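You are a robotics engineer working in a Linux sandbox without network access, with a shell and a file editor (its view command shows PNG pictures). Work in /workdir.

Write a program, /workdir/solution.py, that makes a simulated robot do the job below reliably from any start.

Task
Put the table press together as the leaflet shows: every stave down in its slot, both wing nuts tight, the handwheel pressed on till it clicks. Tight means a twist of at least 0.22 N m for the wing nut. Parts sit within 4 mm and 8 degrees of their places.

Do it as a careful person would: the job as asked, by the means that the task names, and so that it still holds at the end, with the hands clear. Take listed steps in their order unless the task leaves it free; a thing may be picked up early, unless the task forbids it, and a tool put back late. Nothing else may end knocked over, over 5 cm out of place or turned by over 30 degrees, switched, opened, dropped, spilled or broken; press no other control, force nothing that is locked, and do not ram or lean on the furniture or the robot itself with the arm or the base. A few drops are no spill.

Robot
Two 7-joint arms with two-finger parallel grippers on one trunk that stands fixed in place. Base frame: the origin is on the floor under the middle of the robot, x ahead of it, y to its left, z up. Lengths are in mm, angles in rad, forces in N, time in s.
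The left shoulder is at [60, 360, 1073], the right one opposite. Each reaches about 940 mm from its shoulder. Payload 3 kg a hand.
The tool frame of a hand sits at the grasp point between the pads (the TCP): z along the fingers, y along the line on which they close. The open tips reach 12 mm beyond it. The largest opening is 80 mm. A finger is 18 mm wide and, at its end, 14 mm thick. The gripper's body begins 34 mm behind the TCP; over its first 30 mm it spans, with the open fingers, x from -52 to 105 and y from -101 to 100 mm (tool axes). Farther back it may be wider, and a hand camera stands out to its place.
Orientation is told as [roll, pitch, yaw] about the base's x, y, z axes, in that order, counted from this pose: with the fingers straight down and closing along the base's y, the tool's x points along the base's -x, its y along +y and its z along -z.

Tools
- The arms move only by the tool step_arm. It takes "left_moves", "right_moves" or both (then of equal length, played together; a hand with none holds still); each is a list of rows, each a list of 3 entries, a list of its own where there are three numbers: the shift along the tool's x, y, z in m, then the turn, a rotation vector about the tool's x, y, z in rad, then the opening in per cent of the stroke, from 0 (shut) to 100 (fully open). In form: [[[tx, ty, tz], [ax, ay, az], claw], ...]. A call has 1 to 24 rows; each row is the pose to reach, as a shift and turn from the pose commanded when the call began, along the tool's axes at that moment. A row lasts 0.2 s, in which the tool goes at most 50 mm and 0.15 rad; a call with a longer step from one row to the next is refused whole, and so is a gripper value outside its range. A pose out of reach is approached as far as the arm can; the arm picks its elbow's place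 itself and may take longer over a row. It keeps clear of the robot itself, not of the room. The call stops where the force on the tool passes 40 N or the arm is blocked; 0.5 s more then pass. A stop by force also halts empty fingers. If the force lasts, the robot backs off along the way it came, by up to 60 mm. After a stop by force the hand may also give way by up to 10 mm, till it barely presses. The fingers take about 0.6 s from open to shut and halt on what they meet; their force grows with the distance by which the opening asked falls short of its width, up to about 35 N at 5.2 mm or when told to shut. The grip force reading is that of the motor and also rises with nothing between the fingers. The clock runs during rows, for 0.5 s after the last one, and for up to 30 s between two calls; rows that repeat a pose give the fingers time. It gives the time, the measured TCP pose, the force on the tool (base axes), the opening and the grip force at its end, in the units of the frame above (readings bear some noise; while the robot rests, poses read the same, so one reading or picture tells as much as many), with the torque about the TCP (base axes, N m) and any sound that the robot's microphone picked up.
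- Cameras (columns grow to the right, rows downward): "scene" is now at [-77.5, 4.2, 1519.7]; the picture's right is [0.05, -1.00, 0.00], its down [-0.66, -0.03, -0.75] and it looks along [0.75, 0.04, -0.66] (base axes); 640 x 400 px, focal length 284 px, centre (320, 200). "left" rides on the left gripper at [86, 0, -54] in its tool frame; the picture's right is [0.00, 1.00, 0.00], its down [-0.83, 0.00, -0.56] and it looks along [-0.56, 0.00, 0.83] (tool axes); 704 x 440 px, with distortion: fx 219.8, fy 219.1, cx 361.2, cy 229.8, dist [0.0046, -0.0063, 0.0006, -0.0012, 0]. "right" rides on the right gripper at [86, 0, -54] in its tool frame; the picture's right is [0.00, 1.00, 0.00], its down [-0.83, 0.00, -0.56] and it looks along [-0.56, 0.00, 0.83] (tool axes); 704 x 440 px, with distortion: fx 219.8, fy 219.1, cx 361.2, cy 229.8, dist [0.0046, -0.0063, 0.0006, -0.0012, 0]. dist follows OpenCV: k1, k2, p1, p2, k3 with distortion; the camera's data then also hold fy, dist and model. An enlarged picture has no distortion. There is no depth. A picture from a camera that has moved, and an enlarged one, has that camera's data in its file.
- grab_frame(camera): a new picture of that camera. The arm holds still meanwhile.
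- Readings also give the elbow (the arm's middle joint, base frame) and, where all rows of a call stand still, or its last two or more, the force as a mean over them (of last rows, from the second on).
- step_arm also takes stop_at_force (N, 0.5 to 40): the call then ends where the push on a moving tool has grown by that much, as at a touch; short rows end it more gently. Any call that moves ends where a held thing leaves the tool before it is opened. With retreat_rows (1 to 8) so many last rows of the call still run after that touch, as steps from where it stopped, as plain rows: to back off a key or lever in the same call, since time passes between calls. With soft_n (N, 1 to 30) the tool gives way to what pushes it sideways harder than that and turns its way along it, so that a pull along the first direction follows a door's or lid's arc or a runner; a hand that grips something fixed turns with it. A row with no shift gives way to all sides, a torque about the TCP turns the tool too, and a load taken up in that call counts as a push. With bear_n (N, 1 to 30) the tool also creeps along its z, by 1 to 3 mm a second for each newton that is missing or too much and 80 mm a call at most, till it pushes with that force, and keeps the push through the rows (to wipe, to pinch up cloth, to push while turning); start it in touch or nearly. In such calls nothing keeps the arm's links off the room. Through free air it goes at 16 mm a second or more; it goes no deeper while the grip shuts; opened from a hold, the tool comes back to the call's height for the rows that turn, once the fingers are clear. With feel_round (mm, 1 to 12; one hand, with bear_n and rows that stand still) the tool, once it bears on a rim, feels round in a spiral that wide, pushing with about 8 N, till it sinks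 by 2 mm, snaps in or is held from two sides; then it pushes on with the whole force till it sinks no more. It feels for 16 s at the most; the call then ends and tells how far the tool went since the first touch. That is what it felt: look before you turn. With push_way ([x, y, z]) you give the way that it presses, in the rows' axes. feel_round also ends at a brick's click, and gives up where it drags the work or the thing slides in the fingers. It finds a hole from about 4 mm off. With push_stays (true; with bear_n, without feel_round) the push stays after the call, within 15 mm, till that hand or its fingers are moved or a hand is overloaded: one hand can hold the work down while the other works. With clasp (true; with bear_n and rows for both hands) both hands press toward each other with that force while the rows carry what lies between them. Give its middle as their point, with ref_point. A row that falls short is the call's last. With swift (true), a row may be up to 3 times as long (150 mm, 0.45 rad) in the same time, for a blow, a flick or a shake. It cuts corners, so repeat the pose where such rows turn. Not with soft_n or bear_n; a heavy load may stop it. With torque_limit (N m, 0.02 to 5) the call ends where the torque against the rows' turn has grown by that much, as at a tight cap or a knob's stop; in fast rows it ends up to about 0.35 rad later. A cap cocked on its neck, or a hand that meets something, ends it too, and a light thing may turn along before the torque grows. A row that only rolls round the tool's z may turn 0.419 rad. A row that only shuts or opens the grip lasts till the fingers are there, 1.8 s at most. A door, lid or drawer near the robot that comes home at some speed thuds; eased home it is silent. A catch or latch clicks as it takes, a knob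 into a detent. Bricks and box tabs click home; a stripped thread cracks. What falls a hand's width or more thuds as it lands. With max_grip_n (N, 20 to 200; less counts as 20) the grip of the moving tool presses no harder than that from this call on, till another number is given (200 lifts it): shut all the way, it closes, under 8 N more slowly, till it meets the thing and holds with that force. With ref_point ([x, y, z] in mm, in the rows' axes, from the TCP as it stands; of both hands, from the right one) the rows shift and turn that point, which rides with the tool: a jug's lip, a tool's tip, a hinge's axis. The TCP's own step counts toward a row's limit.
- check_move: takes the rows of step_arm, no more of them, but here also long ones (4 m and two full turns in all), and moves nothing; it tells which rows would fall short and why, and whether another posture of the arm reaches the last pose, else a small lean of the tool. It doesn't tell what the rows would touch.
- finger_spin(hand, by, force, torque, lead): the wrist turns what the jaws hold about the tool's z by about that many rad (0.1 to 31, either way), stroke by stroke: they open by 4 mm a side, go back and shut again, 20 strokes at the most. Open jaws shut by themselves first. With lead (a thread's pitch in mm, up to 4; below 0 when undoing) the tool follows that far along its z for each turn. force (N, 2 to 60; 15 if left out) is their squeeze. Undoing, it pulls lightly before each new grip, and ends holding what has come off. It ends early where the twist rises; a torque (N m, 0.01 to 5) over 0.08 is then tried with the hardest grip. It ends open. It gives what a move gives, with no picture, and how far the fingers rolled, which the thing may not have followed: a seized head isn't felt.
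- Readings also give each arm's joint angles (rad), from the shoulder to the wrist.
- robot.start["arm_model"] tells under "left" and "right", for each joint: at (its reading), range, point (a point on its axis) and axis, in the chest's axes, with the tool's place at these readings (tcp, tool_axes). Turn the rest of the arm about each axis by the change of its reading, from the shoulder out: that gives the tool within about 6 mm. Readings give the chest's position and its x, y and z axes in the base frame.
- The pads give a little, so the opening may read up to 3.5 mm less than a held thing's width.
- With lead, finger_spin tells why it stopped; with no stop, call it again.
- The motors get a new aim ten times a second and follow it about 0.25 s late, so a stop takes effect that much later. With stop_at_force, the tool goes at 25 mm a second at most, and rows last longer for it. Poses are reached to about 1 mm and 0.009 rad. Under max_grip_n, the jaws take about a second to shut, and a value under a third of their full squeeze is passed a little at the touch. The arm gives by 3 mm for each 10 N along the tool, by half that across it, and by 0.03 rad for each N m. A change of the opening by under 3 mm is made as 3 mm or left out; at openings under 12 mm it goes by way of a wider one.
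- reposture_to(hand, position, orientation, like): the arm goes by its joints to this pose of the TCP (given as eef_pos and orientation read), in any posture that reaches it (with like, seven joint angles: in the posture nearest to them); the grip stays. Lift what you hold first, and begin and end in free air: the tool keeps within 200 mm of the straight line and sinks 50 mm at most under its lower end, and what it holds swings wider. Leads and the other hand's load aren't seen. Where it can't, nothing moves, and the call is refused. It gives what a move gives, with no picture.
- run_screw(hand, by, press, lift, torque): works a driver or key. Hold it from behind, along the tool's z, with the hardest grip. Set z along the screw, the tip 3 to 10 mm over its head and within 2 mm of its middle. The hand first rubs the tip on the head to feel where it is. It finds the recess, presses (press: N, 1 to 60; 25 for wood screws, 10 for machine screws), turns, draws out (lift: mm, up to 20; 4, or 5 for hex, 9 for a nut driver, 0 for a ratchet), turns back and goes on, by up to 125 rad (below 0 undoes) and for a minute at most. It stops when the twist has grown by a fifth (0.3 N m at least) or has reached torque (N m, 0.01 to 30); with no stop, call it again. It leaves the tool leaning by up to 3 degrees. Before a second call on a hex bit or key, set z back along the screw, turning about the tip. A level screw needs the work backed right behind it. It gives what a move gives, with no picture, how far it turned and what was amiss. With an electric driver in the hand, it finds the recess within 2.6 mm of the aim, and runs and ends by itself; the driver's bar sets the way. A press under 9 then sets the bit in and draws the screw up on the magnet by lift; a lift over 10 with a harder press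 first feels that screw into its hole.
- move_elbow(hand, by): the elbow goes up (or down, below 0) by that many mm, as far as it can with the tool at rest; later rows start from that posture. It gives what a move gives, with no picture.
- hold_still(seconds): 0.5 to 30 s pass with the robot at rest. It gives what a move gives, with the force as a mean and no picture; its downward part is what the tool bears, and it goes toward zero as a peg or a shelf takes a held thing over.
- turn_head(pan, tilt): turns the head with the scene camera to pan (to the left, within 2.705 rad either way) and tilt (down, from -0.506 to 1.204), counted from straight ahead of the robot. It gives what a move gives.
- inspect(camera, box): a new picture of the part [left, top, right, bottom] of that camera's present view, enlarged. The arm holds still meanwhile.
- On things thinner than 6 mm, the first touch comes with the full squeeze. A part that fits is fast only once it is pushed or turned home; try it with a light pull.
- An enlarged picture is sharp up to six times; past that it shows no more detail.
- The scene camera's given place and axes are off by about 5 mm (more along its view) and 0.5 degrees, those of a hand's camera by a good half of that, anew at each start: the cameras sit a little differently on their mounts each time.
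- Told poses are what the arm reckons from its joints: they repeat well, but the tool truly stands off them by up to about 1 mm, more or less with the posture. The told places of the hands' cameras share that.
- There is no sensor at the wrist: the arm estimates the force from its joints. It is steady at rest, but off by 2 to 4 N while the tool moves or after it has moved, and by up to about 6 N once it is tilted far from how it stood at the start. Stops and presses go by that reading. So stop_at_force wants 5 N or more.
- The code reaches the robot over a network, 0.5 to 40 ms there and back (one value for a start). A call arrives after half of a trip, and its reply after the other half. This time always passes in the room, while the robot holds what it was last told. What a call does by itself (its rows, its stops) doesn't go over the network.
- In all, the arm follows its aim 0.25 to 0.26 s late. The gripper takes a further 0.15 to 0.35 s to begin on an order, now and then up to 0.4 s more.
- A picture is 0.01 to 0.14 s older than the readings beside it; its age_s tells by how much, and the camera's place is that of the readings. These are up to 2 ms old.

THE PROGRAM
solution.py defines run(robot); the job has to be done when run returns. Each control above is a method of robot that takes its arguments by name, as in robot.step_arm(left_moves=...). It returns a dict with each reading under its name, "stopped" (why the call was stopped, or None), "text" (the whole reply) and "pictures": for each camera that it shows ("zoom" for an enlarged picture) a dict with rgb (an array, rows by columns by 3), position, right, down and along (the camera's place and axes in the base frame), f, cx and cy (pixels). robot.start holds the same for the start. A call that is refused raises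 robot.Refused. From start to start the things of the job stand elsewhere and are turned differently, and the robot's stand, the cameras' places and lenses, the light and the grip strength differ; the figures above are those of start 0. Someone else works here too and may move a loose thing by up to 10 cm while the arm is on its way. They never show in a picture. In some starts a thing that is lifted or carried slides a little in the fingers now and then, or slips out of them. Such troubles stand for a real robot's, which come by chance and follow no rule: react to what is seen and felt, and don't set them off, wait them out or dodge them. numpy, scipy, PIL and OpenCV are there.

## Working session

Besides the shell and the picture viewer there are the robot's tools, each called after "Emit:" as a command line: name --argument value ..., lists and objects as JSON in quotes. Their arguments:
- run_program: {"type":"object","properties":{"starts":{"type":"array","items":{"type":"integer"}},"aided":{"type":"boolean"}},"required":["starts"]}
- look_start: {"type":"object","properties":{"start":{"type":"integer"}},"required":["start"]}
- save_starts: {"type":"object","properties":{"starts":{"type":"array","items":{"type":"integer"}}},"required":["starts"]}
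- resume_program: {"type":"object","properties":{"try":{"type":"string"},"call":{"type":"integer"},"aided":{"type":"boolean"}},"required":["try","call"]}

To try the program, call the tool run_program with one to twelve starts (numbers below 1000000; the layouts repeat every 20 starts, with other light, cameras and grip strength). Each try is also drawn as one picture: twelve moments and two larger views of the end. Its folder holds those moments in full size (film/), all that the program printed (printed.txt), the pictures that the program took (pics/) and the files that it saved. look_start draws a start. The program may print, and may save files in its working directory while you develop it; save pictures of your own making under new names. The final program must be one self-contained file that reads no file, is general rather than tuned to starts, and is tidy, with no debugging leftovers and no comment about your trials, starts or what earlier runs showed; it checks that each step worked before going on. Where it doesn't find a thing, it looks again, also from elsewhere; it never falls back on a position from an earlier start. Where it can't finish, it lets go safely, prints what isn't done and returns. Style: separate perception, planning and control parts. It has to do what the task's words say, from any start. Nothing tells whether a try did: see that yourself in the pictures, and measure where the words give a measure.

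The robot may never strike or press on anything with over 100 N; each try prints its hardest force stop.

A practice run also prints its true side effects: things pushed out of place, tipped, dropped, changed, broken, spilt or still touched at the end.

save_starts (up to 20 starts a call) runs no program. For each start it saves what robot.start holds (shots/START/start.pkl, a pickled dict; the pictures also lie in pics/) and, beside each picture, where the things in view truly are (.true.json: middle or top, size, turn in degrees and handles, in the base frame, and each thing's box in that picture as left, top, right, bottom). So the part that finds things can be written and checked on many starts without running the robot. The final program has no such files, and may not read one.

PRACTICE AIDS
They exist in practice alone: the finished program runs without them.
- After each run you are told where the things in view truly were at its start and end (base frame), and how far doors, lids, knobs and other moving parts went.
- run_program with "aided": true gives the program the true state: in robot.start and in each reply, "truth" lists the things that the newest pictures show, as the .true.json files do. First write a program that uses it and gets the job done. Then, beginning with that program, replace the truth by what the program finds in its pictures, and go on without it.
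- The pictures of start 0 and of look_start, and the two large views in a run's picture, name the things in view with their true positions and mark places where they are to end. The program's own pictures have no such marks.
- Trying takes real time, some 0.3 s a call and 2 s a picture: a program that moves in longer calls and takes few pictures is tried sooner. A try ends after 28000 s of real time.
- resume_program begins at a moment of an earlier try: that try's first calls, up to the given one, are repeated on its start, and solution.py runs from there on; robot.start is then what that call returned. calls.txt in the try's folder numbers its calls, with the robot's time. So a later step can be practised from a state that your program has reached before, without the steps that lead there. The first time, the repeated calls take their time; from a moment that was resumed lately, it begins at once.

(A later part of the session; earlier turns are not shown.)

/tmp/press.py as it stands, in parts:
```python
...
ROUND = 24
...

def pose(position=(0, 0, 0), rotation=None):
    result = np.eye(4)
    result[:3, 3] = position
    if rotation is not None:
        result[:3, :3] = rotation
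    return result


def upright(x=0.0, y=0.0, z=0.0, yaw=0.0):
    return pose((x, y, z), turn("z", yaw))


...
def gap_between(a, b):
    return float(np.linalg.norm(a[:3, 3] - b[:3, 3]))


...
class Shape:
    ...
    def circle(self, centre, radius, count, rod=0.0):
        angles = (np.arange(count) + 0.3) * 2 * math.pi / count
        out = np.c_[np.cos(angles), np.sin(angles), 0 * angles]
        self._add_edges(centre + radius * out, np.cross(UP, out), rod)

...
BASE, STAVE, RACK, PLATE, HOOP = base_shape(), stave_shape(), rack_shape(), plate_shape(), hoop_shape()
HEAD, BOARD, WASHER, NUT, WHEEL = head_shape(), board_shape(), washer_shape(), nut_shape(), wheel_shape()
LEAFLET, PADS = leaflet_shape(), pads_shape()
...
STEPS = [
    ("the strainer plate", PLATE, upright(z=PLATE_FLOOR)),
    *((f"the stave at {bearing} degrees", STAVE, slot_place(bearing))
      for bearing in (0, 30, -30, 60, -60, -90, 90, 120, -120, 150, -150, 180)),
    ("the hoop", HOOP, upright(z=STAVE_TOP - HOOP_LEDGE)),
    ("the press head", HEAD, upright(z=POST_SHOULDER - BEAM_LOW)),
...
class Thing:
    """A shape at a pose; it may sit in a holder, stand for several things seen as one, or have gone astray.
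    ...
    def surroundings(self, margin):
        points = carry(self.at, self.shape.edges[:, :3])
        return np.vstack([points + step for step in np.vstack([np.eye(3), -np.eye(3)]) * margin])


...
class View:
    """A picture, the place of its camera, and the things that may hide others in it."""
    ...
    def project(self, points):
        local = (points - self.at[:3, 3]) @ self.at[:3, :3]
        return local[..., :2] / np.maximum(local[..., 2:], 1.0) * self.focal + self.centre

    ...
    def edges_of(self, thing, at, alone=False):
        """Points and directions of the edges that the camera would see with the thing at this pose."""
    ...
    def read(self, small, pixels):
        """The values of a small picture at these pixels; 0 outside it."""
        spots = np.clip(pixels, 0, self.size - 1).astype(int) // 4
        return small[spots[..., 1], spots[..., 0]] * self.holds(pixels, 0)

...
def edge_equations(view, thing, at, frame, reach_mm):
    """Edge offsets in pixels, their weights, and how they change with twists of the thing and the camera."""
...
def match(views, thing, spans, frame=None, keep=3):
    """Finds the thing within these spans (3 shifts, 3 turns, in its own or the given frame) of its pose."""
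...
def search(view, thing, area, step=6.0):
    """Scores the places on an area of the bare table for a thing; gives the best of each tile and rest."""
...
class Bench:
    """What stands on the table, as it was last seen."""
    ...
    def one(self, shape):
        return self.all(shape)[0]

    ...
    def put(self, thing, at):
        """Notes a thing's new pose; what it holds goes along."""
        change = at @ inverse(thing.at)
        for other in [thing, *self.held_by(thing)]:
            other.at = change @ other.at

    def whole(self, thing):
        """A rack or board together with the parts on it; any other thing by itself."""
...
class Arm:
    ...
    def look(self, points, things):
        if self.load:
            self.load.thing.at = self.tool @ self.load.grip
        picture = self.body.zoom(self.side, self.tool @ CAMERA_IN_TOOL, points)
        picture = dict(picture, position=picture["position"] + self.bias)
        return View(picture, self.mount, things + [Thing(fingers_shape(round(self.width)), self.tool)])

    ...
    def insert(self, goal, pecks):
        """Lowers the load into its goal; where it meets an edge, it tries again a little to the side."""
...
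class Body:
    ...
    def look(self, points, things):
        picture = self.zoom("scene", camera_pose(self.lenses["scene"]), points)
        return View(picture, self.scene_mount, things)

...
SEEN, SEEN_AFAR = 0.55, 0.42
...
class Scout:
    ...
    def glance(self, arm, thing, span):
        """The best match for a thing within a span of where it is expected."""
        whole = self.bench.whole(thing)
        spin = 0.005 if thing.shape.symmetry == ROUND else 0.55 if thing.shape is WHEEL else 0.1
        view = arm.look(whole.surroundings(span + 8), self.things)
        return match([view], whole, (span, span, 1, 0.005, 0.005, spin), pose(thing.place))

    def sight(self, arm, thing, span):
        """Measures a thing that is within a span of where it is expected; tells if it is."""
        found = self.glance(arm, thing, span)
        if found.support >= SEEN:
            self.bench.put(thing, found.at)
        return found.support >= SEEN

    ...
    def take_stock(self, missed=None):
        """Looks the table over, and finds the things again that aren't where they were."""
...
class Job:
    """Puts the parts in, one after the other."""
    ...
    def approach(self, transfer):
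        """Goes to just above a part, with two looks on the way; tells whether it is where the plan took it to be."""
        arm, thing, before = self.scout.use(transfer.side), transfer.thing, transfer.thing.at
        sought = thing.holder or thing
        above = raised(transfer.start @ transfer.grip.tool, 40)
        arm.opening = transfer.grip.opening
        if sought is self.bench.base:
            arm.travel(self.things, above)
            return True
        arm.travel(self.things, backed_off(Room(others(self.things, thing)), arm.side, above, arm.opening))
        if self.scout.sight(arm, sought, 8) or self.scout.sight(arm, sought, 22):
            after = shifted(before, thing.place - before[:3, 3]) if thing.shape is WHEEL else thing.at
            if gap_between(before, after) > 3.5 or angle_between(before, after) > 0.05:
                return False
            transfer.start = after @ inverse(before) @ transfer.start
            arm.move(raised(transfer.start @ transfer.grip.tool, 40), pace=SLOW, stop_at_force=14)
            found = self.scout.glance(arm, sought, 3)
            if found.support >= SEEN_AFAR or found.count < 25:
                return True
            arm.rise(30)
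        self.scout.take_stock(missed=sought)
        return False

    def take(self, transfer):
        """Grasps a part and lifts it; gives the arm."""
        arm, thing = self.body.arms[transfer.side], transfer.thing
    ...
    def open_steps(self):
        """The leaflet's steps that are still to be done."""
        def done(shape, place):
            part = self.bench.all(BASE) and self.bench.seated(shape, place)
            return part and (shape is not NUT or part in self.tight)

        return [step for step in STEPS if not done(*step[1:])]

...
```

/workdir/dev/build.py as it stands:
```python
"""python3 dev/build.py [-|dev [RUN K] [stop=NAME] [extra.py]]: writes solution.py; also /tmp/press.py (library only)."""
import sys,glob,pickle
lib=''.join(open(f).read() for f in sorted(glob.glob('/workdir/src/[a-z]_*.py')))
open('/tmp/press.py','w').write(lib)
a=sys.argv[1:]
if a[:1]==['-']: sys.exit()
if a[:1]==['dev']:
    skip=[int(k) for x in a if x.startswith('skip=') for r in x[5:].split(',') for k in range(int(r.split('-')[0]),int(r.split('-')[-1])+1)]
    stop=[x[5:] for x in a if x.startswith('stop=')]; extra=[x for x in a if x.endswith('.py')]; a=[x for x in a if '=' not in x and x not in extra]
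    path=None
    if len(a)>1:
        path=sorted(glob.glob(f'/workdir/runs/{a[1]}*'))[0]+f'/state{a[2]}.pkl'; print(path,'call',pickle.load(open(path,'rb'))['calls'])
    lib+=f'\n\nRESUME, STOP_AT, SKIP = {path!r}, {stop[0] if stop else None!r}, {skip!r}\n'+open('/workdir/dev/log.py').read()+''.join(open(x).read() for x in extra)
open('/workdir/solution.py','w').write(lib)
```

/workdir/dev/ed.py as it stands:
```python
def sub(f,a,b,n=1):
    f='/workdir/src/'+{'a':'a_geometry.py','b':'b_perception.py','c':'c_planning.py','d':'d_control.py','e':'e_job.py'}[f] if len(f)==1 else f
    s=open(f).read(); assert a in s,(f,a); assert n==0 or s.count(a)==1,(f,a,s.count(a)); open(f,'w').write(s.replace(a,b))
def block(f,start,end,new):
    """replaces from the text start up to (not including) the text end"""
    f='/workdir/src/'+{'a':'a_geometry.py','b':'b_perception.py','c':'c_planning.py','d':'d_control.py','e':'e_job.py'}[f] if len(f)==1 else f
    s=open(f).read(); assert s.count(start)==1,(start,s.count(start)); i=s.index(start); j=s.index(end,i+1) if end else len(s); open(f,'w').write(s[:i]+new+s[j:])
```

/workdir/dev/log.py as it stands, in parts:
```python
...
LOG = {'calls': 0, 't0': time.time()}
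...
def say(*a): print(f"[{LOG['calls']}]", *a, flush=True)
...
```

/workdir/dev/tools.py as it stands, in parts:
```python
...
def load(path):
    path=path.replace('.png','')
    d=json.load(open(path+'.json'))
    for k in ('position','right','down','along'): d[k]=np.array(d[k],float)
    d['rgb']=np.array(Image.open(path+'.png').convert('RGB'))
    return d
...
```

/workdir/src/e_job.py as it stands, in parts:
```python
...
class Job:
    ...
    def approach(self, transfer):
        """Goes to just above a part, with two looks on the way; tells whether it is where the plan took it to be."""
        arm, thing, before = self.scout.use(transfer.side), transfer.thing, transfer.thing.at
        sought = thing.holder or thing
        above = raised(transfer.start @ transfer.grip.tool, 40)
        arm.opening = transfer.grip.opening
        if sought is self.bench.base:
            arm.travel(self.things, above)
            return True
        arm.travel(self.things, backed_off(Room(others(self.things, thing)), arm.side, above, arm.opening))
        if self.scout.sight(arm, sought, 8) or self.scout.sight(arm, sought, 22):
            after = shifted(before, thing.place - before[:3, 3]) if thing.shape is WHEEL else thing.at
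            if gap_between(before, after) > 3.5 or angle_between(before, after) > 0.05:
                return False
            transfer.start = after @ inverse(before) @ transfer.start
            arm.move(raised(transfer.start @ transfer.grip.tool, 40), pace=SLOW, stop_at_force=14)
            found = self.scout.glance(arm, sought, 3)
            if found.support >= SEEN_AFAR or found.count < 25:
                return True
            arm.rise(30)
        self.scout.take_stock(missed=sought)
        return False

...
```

```bash
cd /workdir; ls runs/050_start435/pics | grep png | sed -n '/^2[0-4][0-9]_/p' | tr '\n' ' '; cat > /tmp/r435.py <<'E'
import sys; sys.path.insert(0,'/tmp')
from press import *
import json,pickle,glob
from PIL import Image
np.set_printoptions(precision=2, suppress=True)
d=pickle.load(open('/workdir/runs/050_start435/state7.pkl','rb'))
SH={s.name:s for s in (BASE, STAVE, RACK, PLATE, HOOP, HEAD, BOARD, WASHER, NUT, WHEEL, LEAFLET)}
b=Bench(); T=b.things; T+=[Thing(SH[n],at) for n,at,_ in d['things']]
for t,(_,_,h) in zip(T,d['things']): t.holder=None if h is None else T[h]
mount=d['arms']['left'][0]; bias=d['bias']['left']
def pic(run,k):
    p=f'/workdir/runs/{run}_start435/pics/{k}_zoom'
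    q=json.load(open(p+'.json')); q['rgb']=np.array(Image.open(p+'.png').convert('RGB')); q['position']=np.array(q['position'])+bias; return q
rack=b.one(RACK); whole=b.whole(rack)
def show(at): return f"{at[:3,3]} {np.degrees(Rotation.from_matrix(at[:3,:3]).as_euler('xyz'))}"
print(show(rack.at))
ks=[('048',k) for k in (255,256,279,280,303,304,327)]+[('050',int(p.split('/')[-1][:3])) for p in sorted(glob.glob('/workdir/runs/050_start435/pics/2[45][0-9]_zoom.png'))]
out=[]
for run,k in ks:
    v=View(pic(run,k),mount,T)
    r=[match([v],whole,sp,pose(whole.place)) for sp in ((8,8,1,.005,.005,.1),(22,22,1,.005,.005,.1),(22,22,2,.01,.01,.1),(22,22,3,.015,.015,.1))]
    print(run,k,[round(m.support,2) for m in r],r[0].count,show(r[0].at),'|',show(r[2].at),'|',show(r[3].at))
    if k in(255,256):
      for m in (r[0],r[3]):
        im=pic(run,k)['rgb'][:,:,::-1].copy()
        pts,_=v.edges_of(whole,m.at); _,w,_=edge_equations(v,whole,m.at,m.at,1.6)
        for q,ww in zip(v.project(pts),w): cv2.circle(im,tuple(int(a) for a in q),1,(0,255,0) if ww>0.4 else (0,255,255) if ww>0.2 else (0,0,255),-1)
        out.append(im)
cv2.imwrite('/tmp/e1.png',np.vstack([np.hstack(out[0:2]),np.hstack(out[2:4])]))
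E
python3 /tmp/r435.py
```

```text
203_zoom.png 206_zoom.png 228_zoom.png 236_zoom.png 238_zoom.png 246_zoom.png 249_zoom.png [659.7  320.28 739.73] [ 0.    0.18 -4.17]
048 255 [0.56, 0.45, 0.72, 0.77] 344 [660.81 319.35 741.19] [ 0.05  0.24 -3.69] | [660.71 318.77 742.05] [-0.29 -0.   -3.68] | [660.84 318.71 742.19] [-0.36 -0.19 -3.69]
048 256 [0.53, 0.49, 0.7, 0.76] 344 [660.31 319.33 741.16] [ 0.05  0.26 -3.75] | [660.67 318.79 742.15] [-0.29  0.03 -3.69] | [660.79 318.73 742.35] [-0.35 -0.18 -3.7 ]
048 279 [0.56, 0.51, 0.71, 0.77] 344 [659.6  318.91 741.34] [ 0.07  0.24 -3.68] | [660.75 318.42 742.08] [-0.28 -0.03 -3.65] | [660.7  318.28 742.3 ] [-0.42 -0.19 -3.69]
048 280 [0.5, 0.48, 0.62, 0.69] 344 [660.76 318.79 741.16] [ 0.04  0.24 -3.68] | [660.47 318.47 741.81] [-0.21  0.1  -3.69] | [660.59 318.31 742.03] [-0.35 -0.08 -3.74]
048 303 [0.6, 0.54, 0.68, 0.74] 344 [661.49 318.86 741.3 ] [ 0.06  0.18 -3.56] | [660.28 318.5  741.84] [-0.22  0.07 -3.73] | [660.43 318.36 742.01] [-0.34 -0.1  -3.76]
048 304 [0.52, 0.48, 0.6, 0.65] 345 [660.76 318.8  741.21] [ 0.03  0.24 -3.7 ] | [660.37 318.59 741.68] [-0.13  0.15 -3.7 ] | [660.53 318.41 741.9 ] [-0.29  0.01 -3.69]
048 327 [0.58, 0.53, 0.69, 0.75] 345 [660.6  318.97 741.43] [ 0.02  0.21 -3.62] | [660.4  318.73 741.92] [-0.25  0.05 -3.68] | [660.57 318.62 742.06] [-0.34 -0.14 -3.72]
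050 246 [0.53, 0.79, 0.79, 0.8] 13 [659.34 319.35 739.73] [ 0.    0.18 -4.47] | [653.61 319.49 739.74] [ 0.    0.18 -4.4 ] | [653.58 319.48 739.75] [-0.    0.18 -4.39]
050 249 [0.0, 0.0, 0.0, 0.0] 0 [659.7  320.28 739.73] [ 0.    0.18 -4.17] | [659.7  320.28 739.73] [ 0.    0.18 -4.17] | [659.7  320.28 739.73] [ 0.    0.18 -4.17]
050 259 [0.0, 0.0, 0.0, 0.0] 0 [659.7  320.28 739.73] [ 0.    0.18 -4.17] | [659.7  320.28 739.73] [ 0.    0.18 -4.17] | [659.7  320.28 739.73] [ 0.    0.18 -4.17]
```

```bash
cd /workdir; python3 - <<'E'
import sys; sys.path.insert(0,'dev')
from ed import *
sub('e','''        """The best match for a thing within a span of where it is expected."""
        whole = self.bench.whole(thing)
        spin = 0.005 if thing.shape.symmetry == ROUND else 0.55 if thing.shape is WHEEL else 0.1
        view = arm.look(whole.surroundings(span + 8), self.things)
        return match([view], whole, (span, span, 1, 0.005, 0.005, spin), pose(thing.place))
''','''        """The best match for a thing within a span of where it is expected; a poor one may be due to the arm's sag."""
        def fit(give):
            return match([view], whole, (span, span, give, 0.005 * give, 0.005 * give, spin), pose(thing.place))

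        whole = self.bench.whole(thing)
        spin = 0.005 if thing.shape.symmetry == ROUND else 0.55 if thing.shape is WHEEL else 0.1
        view = arm.look(whole.surroundings(span + 8), self.things)
        found = fit(1)
        loose = fit(3) if found.support < SEEN else found
        return loose if loose.support > max(found.support, SEEN) + 0.1 else found
''')
sub('e','''        self.scout.take_stock(missed=sought)
        return False
''','''        self.scout.take_stock(missed=sought)
        if gap_between(before, thing.at) < 12:
            thing.misses.append((transfer.side, above))
        return False
''')
E
python3 dev/build.py -
cat > /tmp/r436.py <<'E'
import sys; sys.path.insert(0,'/tmp')
from press import *
import json,pickle,glob,re
from PIL import Image
from multiprocessing import Pool
SH={s.name:s for s in (BASE, STAVE, RACK, PLATE, HOOP, HEAD, BOARD, WASHER, NUT, WHEEL, LEAFLET)}
def case(a):
    run,k=a
    d=pickle.load(open(f'{run}/state{k}.pkl','rb'))
    L=open(run+'/printed.txt').read()
    m=re.search(rf'=== {k} .*\n.*plan (\w+) .*tilt (\d+)',L); 
    if not m: return None
    side=m.group(1)
    b=Bench(); T=b.things; T+=[Thing(SH[n],at) for n,at,_ in d['things']]
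    for t,(_,_,h) in zip(T,d['things']): t.holder=None if h is None else T[h]
    mount=d['arms'][side][0]; bias=d['bias'][side]
    rack=b.one(RACK); whole=b.whole(rack)
    # the picture that fits the rack best among those after this state
    pics=sorted(glob.glob(run+'/pics/*_zoom.png'),key=lambda p:int(p.split('/')[-1].split('_')[0]))
    nin=len(re.findall(r'^\[\d+\]   (?:see|held) ',L[:m.start()],re.M))
    best=None
    for p in pics:
        q=json.load(open(p[:-3]+'json'))
        n=int(p.split('/')[-1].split('_')[0])
        if not d['calls']-12<=n<=d['calls']+25 or q['position'][0]<0: continue
        q['rgb']=np.array(Image.open(p).convert('RGB')); q['position']=np.array(q['position'])+bias
        v=View(q,mount,T); r=match([v],whole,(8,8,1,.005,.005,.1),pose(whole.place))
        if best is None or r.support*r.count>best[0]: best=(r.support*r.count,v,r)
    _,v,r=best; res=[]
    for dx,dy in ((46,0),(-46,0),(0,46),(0,-46),(0,92),(30,-20)):
        w=Thing(whole.shape,whole.at@upright(dx,dy),includes=whole.includes)
        res.append(tuple(round(match([v],w,(22,22,g,.005*g,.005*g,.1),pose(w.place)).support,2) for g in (1,3)))
    return k,m.group(2),round(r.support,2),res
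with Pool(8) as P:
    for r in P.map(case,[('/workdir/runs/050_start435',k) for k in range(1,13)]): print(r)
E
OMP_NUM_THREADS=1 python3 /tmp/r436.py
```

```text
(1, '5', 0.81, [(0.63, 0.62), (0.72, 0.72), (0.61, 0.62), (0.73, 0.74), (0.49, 0.48), (0.63, 0.63)])
(2, '5', 0.79, [(0.61, 0.61), (0.64, 0.64), (0.59, 0.59), (0.69, 0.69), (0.5, 0.5), (0.61, 0.61)])
(3, '0', 0.77, [(0.62, 0.62), (0.61, 0.6), (0.57, 0.57), (0.7, 0.71), (0.46, 0.47), (0.63, 0.62)])
(4, '0', 0.8, [(0.57, 0.57), (0.63, 0.63), (0.55, 0.56), (0.68, 0.68), (0.36, 0.38), (0.58, 0.57)])
(5, '0', 0.78, [(0.56, 0.56), (0.62, 0.62), (0.51, 0.51), (0.66, 0.66), (0.34, 0.33), (0.57, 0.56)])
(6, '60', 0.39, [(0.31, 0.36), (0.37, 0.53), (0.25, 0.3), (0.39, 0.52), (0.2, 0.22), (0.3, 0.32)])
(7, '50', 0.45, [(0.39, 0.54), (0.42, 0.64), (0.3, 0.43), (0.41, 0.55), (0.18, 0.19), (0.39, 0.54)])
(8, '5', 0.53, [(0.39, 0.41), (0.5, 0.58), (0.31, 0.36), (0.43, 0.44), (0.27, 0.19), (0.37, 0.56)])
(9, '5', 0.77, [(0.56, 0.56), (0.58, 0.58), (0.34, 0.34), (0.49, 0.5), (0.17, 0.18), (0.57, 0.56)])
(10, '0', 0.78, [(0.47, 0.48), (0.48, 0.47), (0.38, 0.39), (0.43, 0.44), (0.2, 0.21), (0.48, 0.54)])
(11, '0', 0.78, [(0.48, 0.49), (0.47, 0.49), (0.41, 0.42), (0.42, 0.42), (0.25, 0.26), (0.47, 0.52)])
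(12, '0', 0.82, [(0.54, 0.53), (0.46, 0.47), (0.47, 0.49), (0.49, 0.5), (0.31, 0.32), (0.53, 0.53)])
```

```bash
cd /workdir; python3 - <<'E'
import glob,re,numpy as np,collections
n=0
for f in sorted(glob.glob('runs/0[2-5]*_start*/printed.txt')):
    L=open(f).read()
    if '===' not in L: continue
    n+=1
    first={}
    for m in re.finditer(r'\[(\d+)\]\s+find (.+?) \[(.*?)\]r\[(.*?)\] s=([\d.]+)',L):
        p=np.array(m.group(3).split(),float); k=m.group(2)
        if float(m.group(5))<0.42: continue
        if k in first and np.linalg.norm(p-first[k])>12 and k in('rack','board','hoop','handwheel','press head','strainer plate'): print(f[5:-12],m.group(1),k,first[k],'->',p,m.group(4),m.group(5))
        first[k]=p
    body=L[L.index('==='):]
    for m in re.finditer(r'\[(\d+)\]\s+see (rack|board) d\[(.*?)\]r\[(.*?)\] s=([\d.]+)',body):
        p=np.array(m.group(3).split(),float)
        if np.linalg.norm(p)>9: print('   shift',f[5:-12],m.group(1),m.group(2),p,m.group(5))
print(n)
E
```

```text
027_start11 457 press head [ 876.6 -322.8  740. ] -> [ 898.4 -255.8  739.9]   0.   -0.  167.1 0.69
027_start12 435 press head [ 979.8 -351.7  739.7] -> [ 986.7 -433.6  740.6] -0.1  0.  66.3 0.84
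027_start3 751 handwheel [ 673.5 -154.4  739.8] -> [ 766.9 -200.6  740. ]  0.   0.  44.9 0.70
027_start5 55 strainer plate [836.8 445.4 740.5] -> [932.4 435.5 740.2] -0.   0.1 -0.  0.72
027_start8 375 board [ 739.7 -431.4  739.9] -> [ 710.6 -430.5  740.2]  -0.1  -0.2 -17.4 0.49
027_start8 375 hoop [912.7 194.7 740.2] -> [889.9 195.5 739.9]  0. -0. -0. 0.56
   shift 027_start8 479 board [6.1 9.8 0.2] 0.82
029_start13 683 handwheel [ 646.  -208.2  740. ] -> [ 621.9 -295.3  740.1]  0.  0. 19. 0.69
030_start16 1712 press head [ 989.4 -455.5  740.1] -> [801.6 178.1 740. ]   0.    0.  151.7 0.74
030_start17 2599 rack [668.9 345.3 739.6] -> [656.8 347.5 739.8]  0.1 -0.  13.5 0.66
030_start17 3409 handwheel [ 901.5 -216.6  740.4] -> [619.7  -9.9 740.1] -0.   0.  29.7 0.44
030_start2 2843 rack [659.4 308.9 740.7] -> [645.5 318.2 739.5]  0.1  0.1 -1.5 0.75
030_start8 180 board [ 739.7 -431.4  740. ] -> [ 705.2 -430.5  740.1]  -0.   -0.1 -18.2 0.51
030_start8 535 press head [ 985.1 -425.7  740.3] -> [ 952.8 -426.5  740.1] -0.1 -0.  30.5 0.53
031_start101 430 hoop [898.3 184.8 740. ] -> [886.5 282.5 739.9] -0.   0.1 -0.  0.75
031_start104 422 hoop [882.8 272.3 740.1] -> [926.  369.7 740.1] -0.   0.1  0.  0.85
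031_start106 116 strainer plate [923.8 282.8 740. ] -> [ 669.2 -173.4  740.1] -0.  0. -0. 0.46
037_start114 52 strainer plate [719.8 440.5 740.2] -> [782.3 455.9 740. ]  0.  0. -0. 0.74
037_start116 531 press head [ 961.1 -456.1  740. ] -> [ 984.6 -365.   740. ]   0.1  -0.  128.  0.78
037_start117 765 handwheel [ 888.7 -221.6  740.2] -> [613.2  50.9 740. ]  0.   0.  44.4 0.48
040_start124 73 strainer plate [886.7 480.7 740.1] -> [665.2 203.5 740.2] -0.  0.  0. 0.87
040_start127 805 hoop [826.5 294.9 739.9] -> [902.6 283.9 739.6] -0.   0.1 -0.  0.69
042_start122 586 press head [ 847.2 -233.7  740. ] -> [ 830.6 -267.2  739.9] -0.1 -0.  26.1 0.86
85
```

```bash
cd /workdir; python3 - <<'E'
import sys; sys.path.insert(0,'dev')
from ed import *
sub('e','''        if self.scout.sight(arm, sought, 8) or self.scout.sight(arm, sought, 22):
''','''        spans = (8,) if sought.shape is RACK else (8, 22)   # a rack looks much the same when it is a row off
        if any(self.scout.sight(arm, sought, span) for span in spans):
''')
E
cat > dev/x11.py <<'E'
_adv = Job.advance
def adv(self):
    name = self.open_steps()[0][0]; k = [s[0] for s in STEPS].index(name)
    if k == 8 and not LOG.get('fooled'):
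        LOG['fooled'] = 1; rack = self.bench.one(RACK); say('FOOL', show(rack.at)); self.bench.put(rack, rack.at @ upright(33, 8))
    return _adv(self)
Job.advance = adv
E
python3 dev/build.py dev 050_start435 7 "stop=at -120" dev/x11.py
```

```text
/workdir/runs/050_start435/state7.pkl call 227
```

Emit:
resume_program --try "050_start435" --call 227

```text
start 435: the program ran to its end; ended at 498 s after 65 calls; force stops 0; side effects: none; picture: runs/051_start435/film.png
truly, at the start (base frame, mm): strainer plate middle [688.0, 507.0, 754.0], turned -101.0 degrees; hoop middle [884.0, 303.0, 755.0], turned -124.0 degrees; press head middle [898.0, -148.0, 797.0], turned -95.0 degrees; stave middle [618.0, 393.0, 798.0], turned -94.0 degrees; stave middle [615.0, 348.0, 798.0], turned -94.0 degrees; stave middle [611.0, 302.0, 798.0], turned -94.0 degrees; stave middle [608.0, 256.0, 798.0], turned -94.0 degrees; stave middle [664.0, 390.0, 798.0], turned -94.0 degrees; stave middle [661.0, 344.0, 798.0], turned -94.0 degrees; stave middle [657.0, 298.0, 798.0], turned -94.0 degrees; stave middle [654.0, 253.0, 798.0], turned -94.0 degrees; stave middle [710.0, 387.0, 798.0], turned -94.0 degrees; stave middle [706.0, 341.0, 798.0], turned -94.0 degrees; stave middle [703.0, 295.0, 798.0], turned -94.0 degrees; stave middle [700.0, 249.0, 798.0], turned -94.0 degrees; washer middle [641.0, -140.0, 762.0], turned -75.0 degrees
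truly, at the end (base frame, mm): strainer plate middle [790.0, 100.0, 797.0], turned -100.0 degrees; hoop middle [884.0, 303.0, 755.0], turned -124.0 degrees; press head middle [898.0, -148.0, 797.0], turned -95.0 degrees; stave middle [618.0, 393.0, 798.0], turned -94.0 degrees; stave middle [790.0, 162.0, 825.0], turned -90.0 degrees; stave middle [790.0, 37.0, 825.0], turned -90.0 degrees; stave middle [821.0, 46.0, 825.0], turned -60.0 degrees; stave middle [664.0, 390.0, 798.0], turned -94.0 degrees; stave middle [661.0, 344.0, 798.0], turned -94.0 degrees; stave middle [821.0, 154.0, 825.0], turned -120.0 degrees; stave middle [844.0, 131.0, 825.0], turned -149.0 degrees; stave middle [710.0, 387.0, 798.0], turned -94.0 degrees; stave middle [758.0, 154.0, 825.0], turned 120.0 degrees; stave middle [844.0, 69.0, 825.0], turned 150.0 degrees; stave middle [853.0, 100.0, 825.0], turned 180.0 degrees; washer middle [641.0, -140.0, 762.0], turned -75.0 degrees
............................................................................................................................................................................................................................................................................................................................................................................................................................................................................................................................................................................................................................................................................................................................................................................................................................................................................................................................................................................................................................................................................................................................................................................................................................................................................................................................................................................................................................................................................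.......................................................................................................................................................................................................................................................................................................................................................................................................................................................................................................................................................................................................................................................................................................................................................................................................................................................................................................................................................................................................................................................................................................................
```

```bash
cd /workdir; grep -v '^\.\.\.' runs/051_start435/printed.txt | cut -c1-150
```

```text
[227] === 7 the stave at 90 degrees clock=None real=295
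[227] plan left stave at [615.5 346.6] h77 tilt 50 lean 9 cost 37 14s
[230]   reposture left [-0.1 -0.6 -0.2  2.5 -0.1  1.2 -0.2] -> [-0.1  0.  -0.1  2.  -0.   1.2 -0.1] 
[234]   see rack d[ 0.5 -1.3  1.7]r[0.1 0.  0.3] s=0.60 n=354
[236]   see rack d[-0.1  0.2  0.1]r[-0.  0.  0.] s=0.56 n=250
[238]   shut w= 8.6 F [1.9 0.8 1.9]
[243]   held stave d[ 0.   0.4 -0.1]r[ 0. -0. -0.] s=0.88 n=36 
[246]   held stave d[ 0.   0.1 -0.1]r[-0.1 -0.  -0. ] s=0.87 n=36 
[246]   see base d[ 1.  -1.1  0.7]r[ 0.1  0.  -0. ] s=0.64 n=194
[246]   see base d[ 1.3 -1.2  0.7]r[ 0.   0.  -0.1] s=0.67 n=190
[249]   sink True [ 0.4 -0.5 -0. ]
[256]   see stave d[-0.4  1.5  1. ]r[ 0.  -0.5  0.1] s=0.87 n=40
[256] FOOL [660.1 318.9 741.4]r[ 0.1  0.2 -3.8]
[256] === 8 the stave at 120 degrees clock=437.7 real=357
[256] plan left stave at [741.  344.6] h77 tilt 5 lean 0 cost 12 0s
[258]   reposture left [ 1.2  0.6 -1.6  1.9  0.7  1.3 -0.6] -> [ 0.   0.  -0.2  2.   0.   1.2 -0.1] 
[262]   see rack d[10.4 -7.8 -0.2]r[ 0.  -0.   0.1] s=0.44 n=347
[262]   see rack d[10.4 -8.  -1.3]r[-0.1  0.1  0.2] s=0.50 n=347
[267]   find rack [657.5 320.5 739.8]r[-0.1 -0.1 -4.1] s=0.66 n=431
[267]   see board d[-0.   0.2  0.1]r[-0.1 -0.   0. ] s=0.77 n=425
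[267]   see hoop d[ 0.1 -0.6 -0.3]r[-0.1  0.1 -0. ] s=0.73 n=118
[267]   see handwheel d[ 0.3 -0.1 -0.1]r[0.  0.  0.1] s=0.84 n=138
[267]   see press head d[-0.6 -0.3  0.2]r[ 0.1 -0.   0.2] s=0.92 n=162
[267] === 8 the stave at 120 degrees clock=451.7 real=379
[267] plan left stave at [705.  340.2] h77 tilt 5 lean 0 cost 12 1s
[267]   reposture left [-0.1 -0.6 -0.2  2.5 -0.1  1.2 -0.2] -> [-0.1  0.  -0.1  2.  -0.   1.2 -0.1] 
[271]   see rack d[ 0.4 -1.3 -0.1]r[-0.   0.   0.4] s=0.79 n=346
[273]   see rack d[ 0.5 -0.1  0.2]r[-0.   0.   0.1] s=0.81 n=328
[275]   shut w= 8.6 F [1.7 1.  2.1]
[280]   held stave d[-0.  -0.4  0.2]r[ 0.3  0.  -0. ] s=0.91 n=50 
[283]   held stave d[0.  0.2 0.2]r[0.1 0.  0. ] s=0.85 n=40 
[283]   see base d[ 0.8 -0.2  0.4]r[-0.  0.  0.] s=0.83 n=162
[283]   see base d[ 1.1 -0.2  0.4]r[-0.  0.  0.] s=0.85 n=158
[286]   sink True [0.7 0.  0.2]
[292]   see stave d[-0.3  0.8 -1.1]r[0.2 0.2 0. ] s=0.97 n=36
[292] TIME/STOP
[292] end clock=497.6 real=420 cpu=37 {'plan': 15, 'route': 0, 'match': 9, 'find': 8}
```

```bash
cd /workdir; python3 dev/build.py; cp -r src /tmp/src_052; awk 'length>120' solution.py; python3 -m pyflakes solution.py 2>/dev/null; python3 -c "import ast;ast.parse(open('solution.py').read())"; grep -n "open(\|pickle\|LOG\|truth" solution.py; md5sum solution.py; diff -r /tmp/src_048 src
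```

```text
0c73e50c0dca6cd8fedc77ea440b62f8  solution.py
diff -r /tmp/src_048/e_job.py src/e_job.py
106c106,109
<         """The best match for a thing within a span of where it is expected."""
---
>         """The best match for a thing within a span of where it is expected; a poor one may be due to the arm's sag."""
>         def fit(give):
>             return match([view], whole, (span, span, give, 0.005 * give, 0.005 * give, spin), pose(thing.place))
> 
110c113,115
<         return match([view], whole, (span, span, 1, 0.005, 0.005, spin), pose(thing.place))
---
>         found = fit(1)
>         loose = fit(3) if found.support < SEEN else found
>         return loose if loose.support > max(found.support, SEEN) + 0.1 else found
215c220,221
<         if self.scout.sight(arm, sought, 8) or self.scout.sight(arm, sought, 22):
---
>         spans = (8,) if sought.shape is RACK else (8, 22)   # a rack looks much the same when it is a row off
>         if any(self.scout.sight(arm, sought, span) for span in spans):
225a232,233
>         if gap_between(before, thing.at) < 12:
>             thing.misses.append((transfer.side, above))
```

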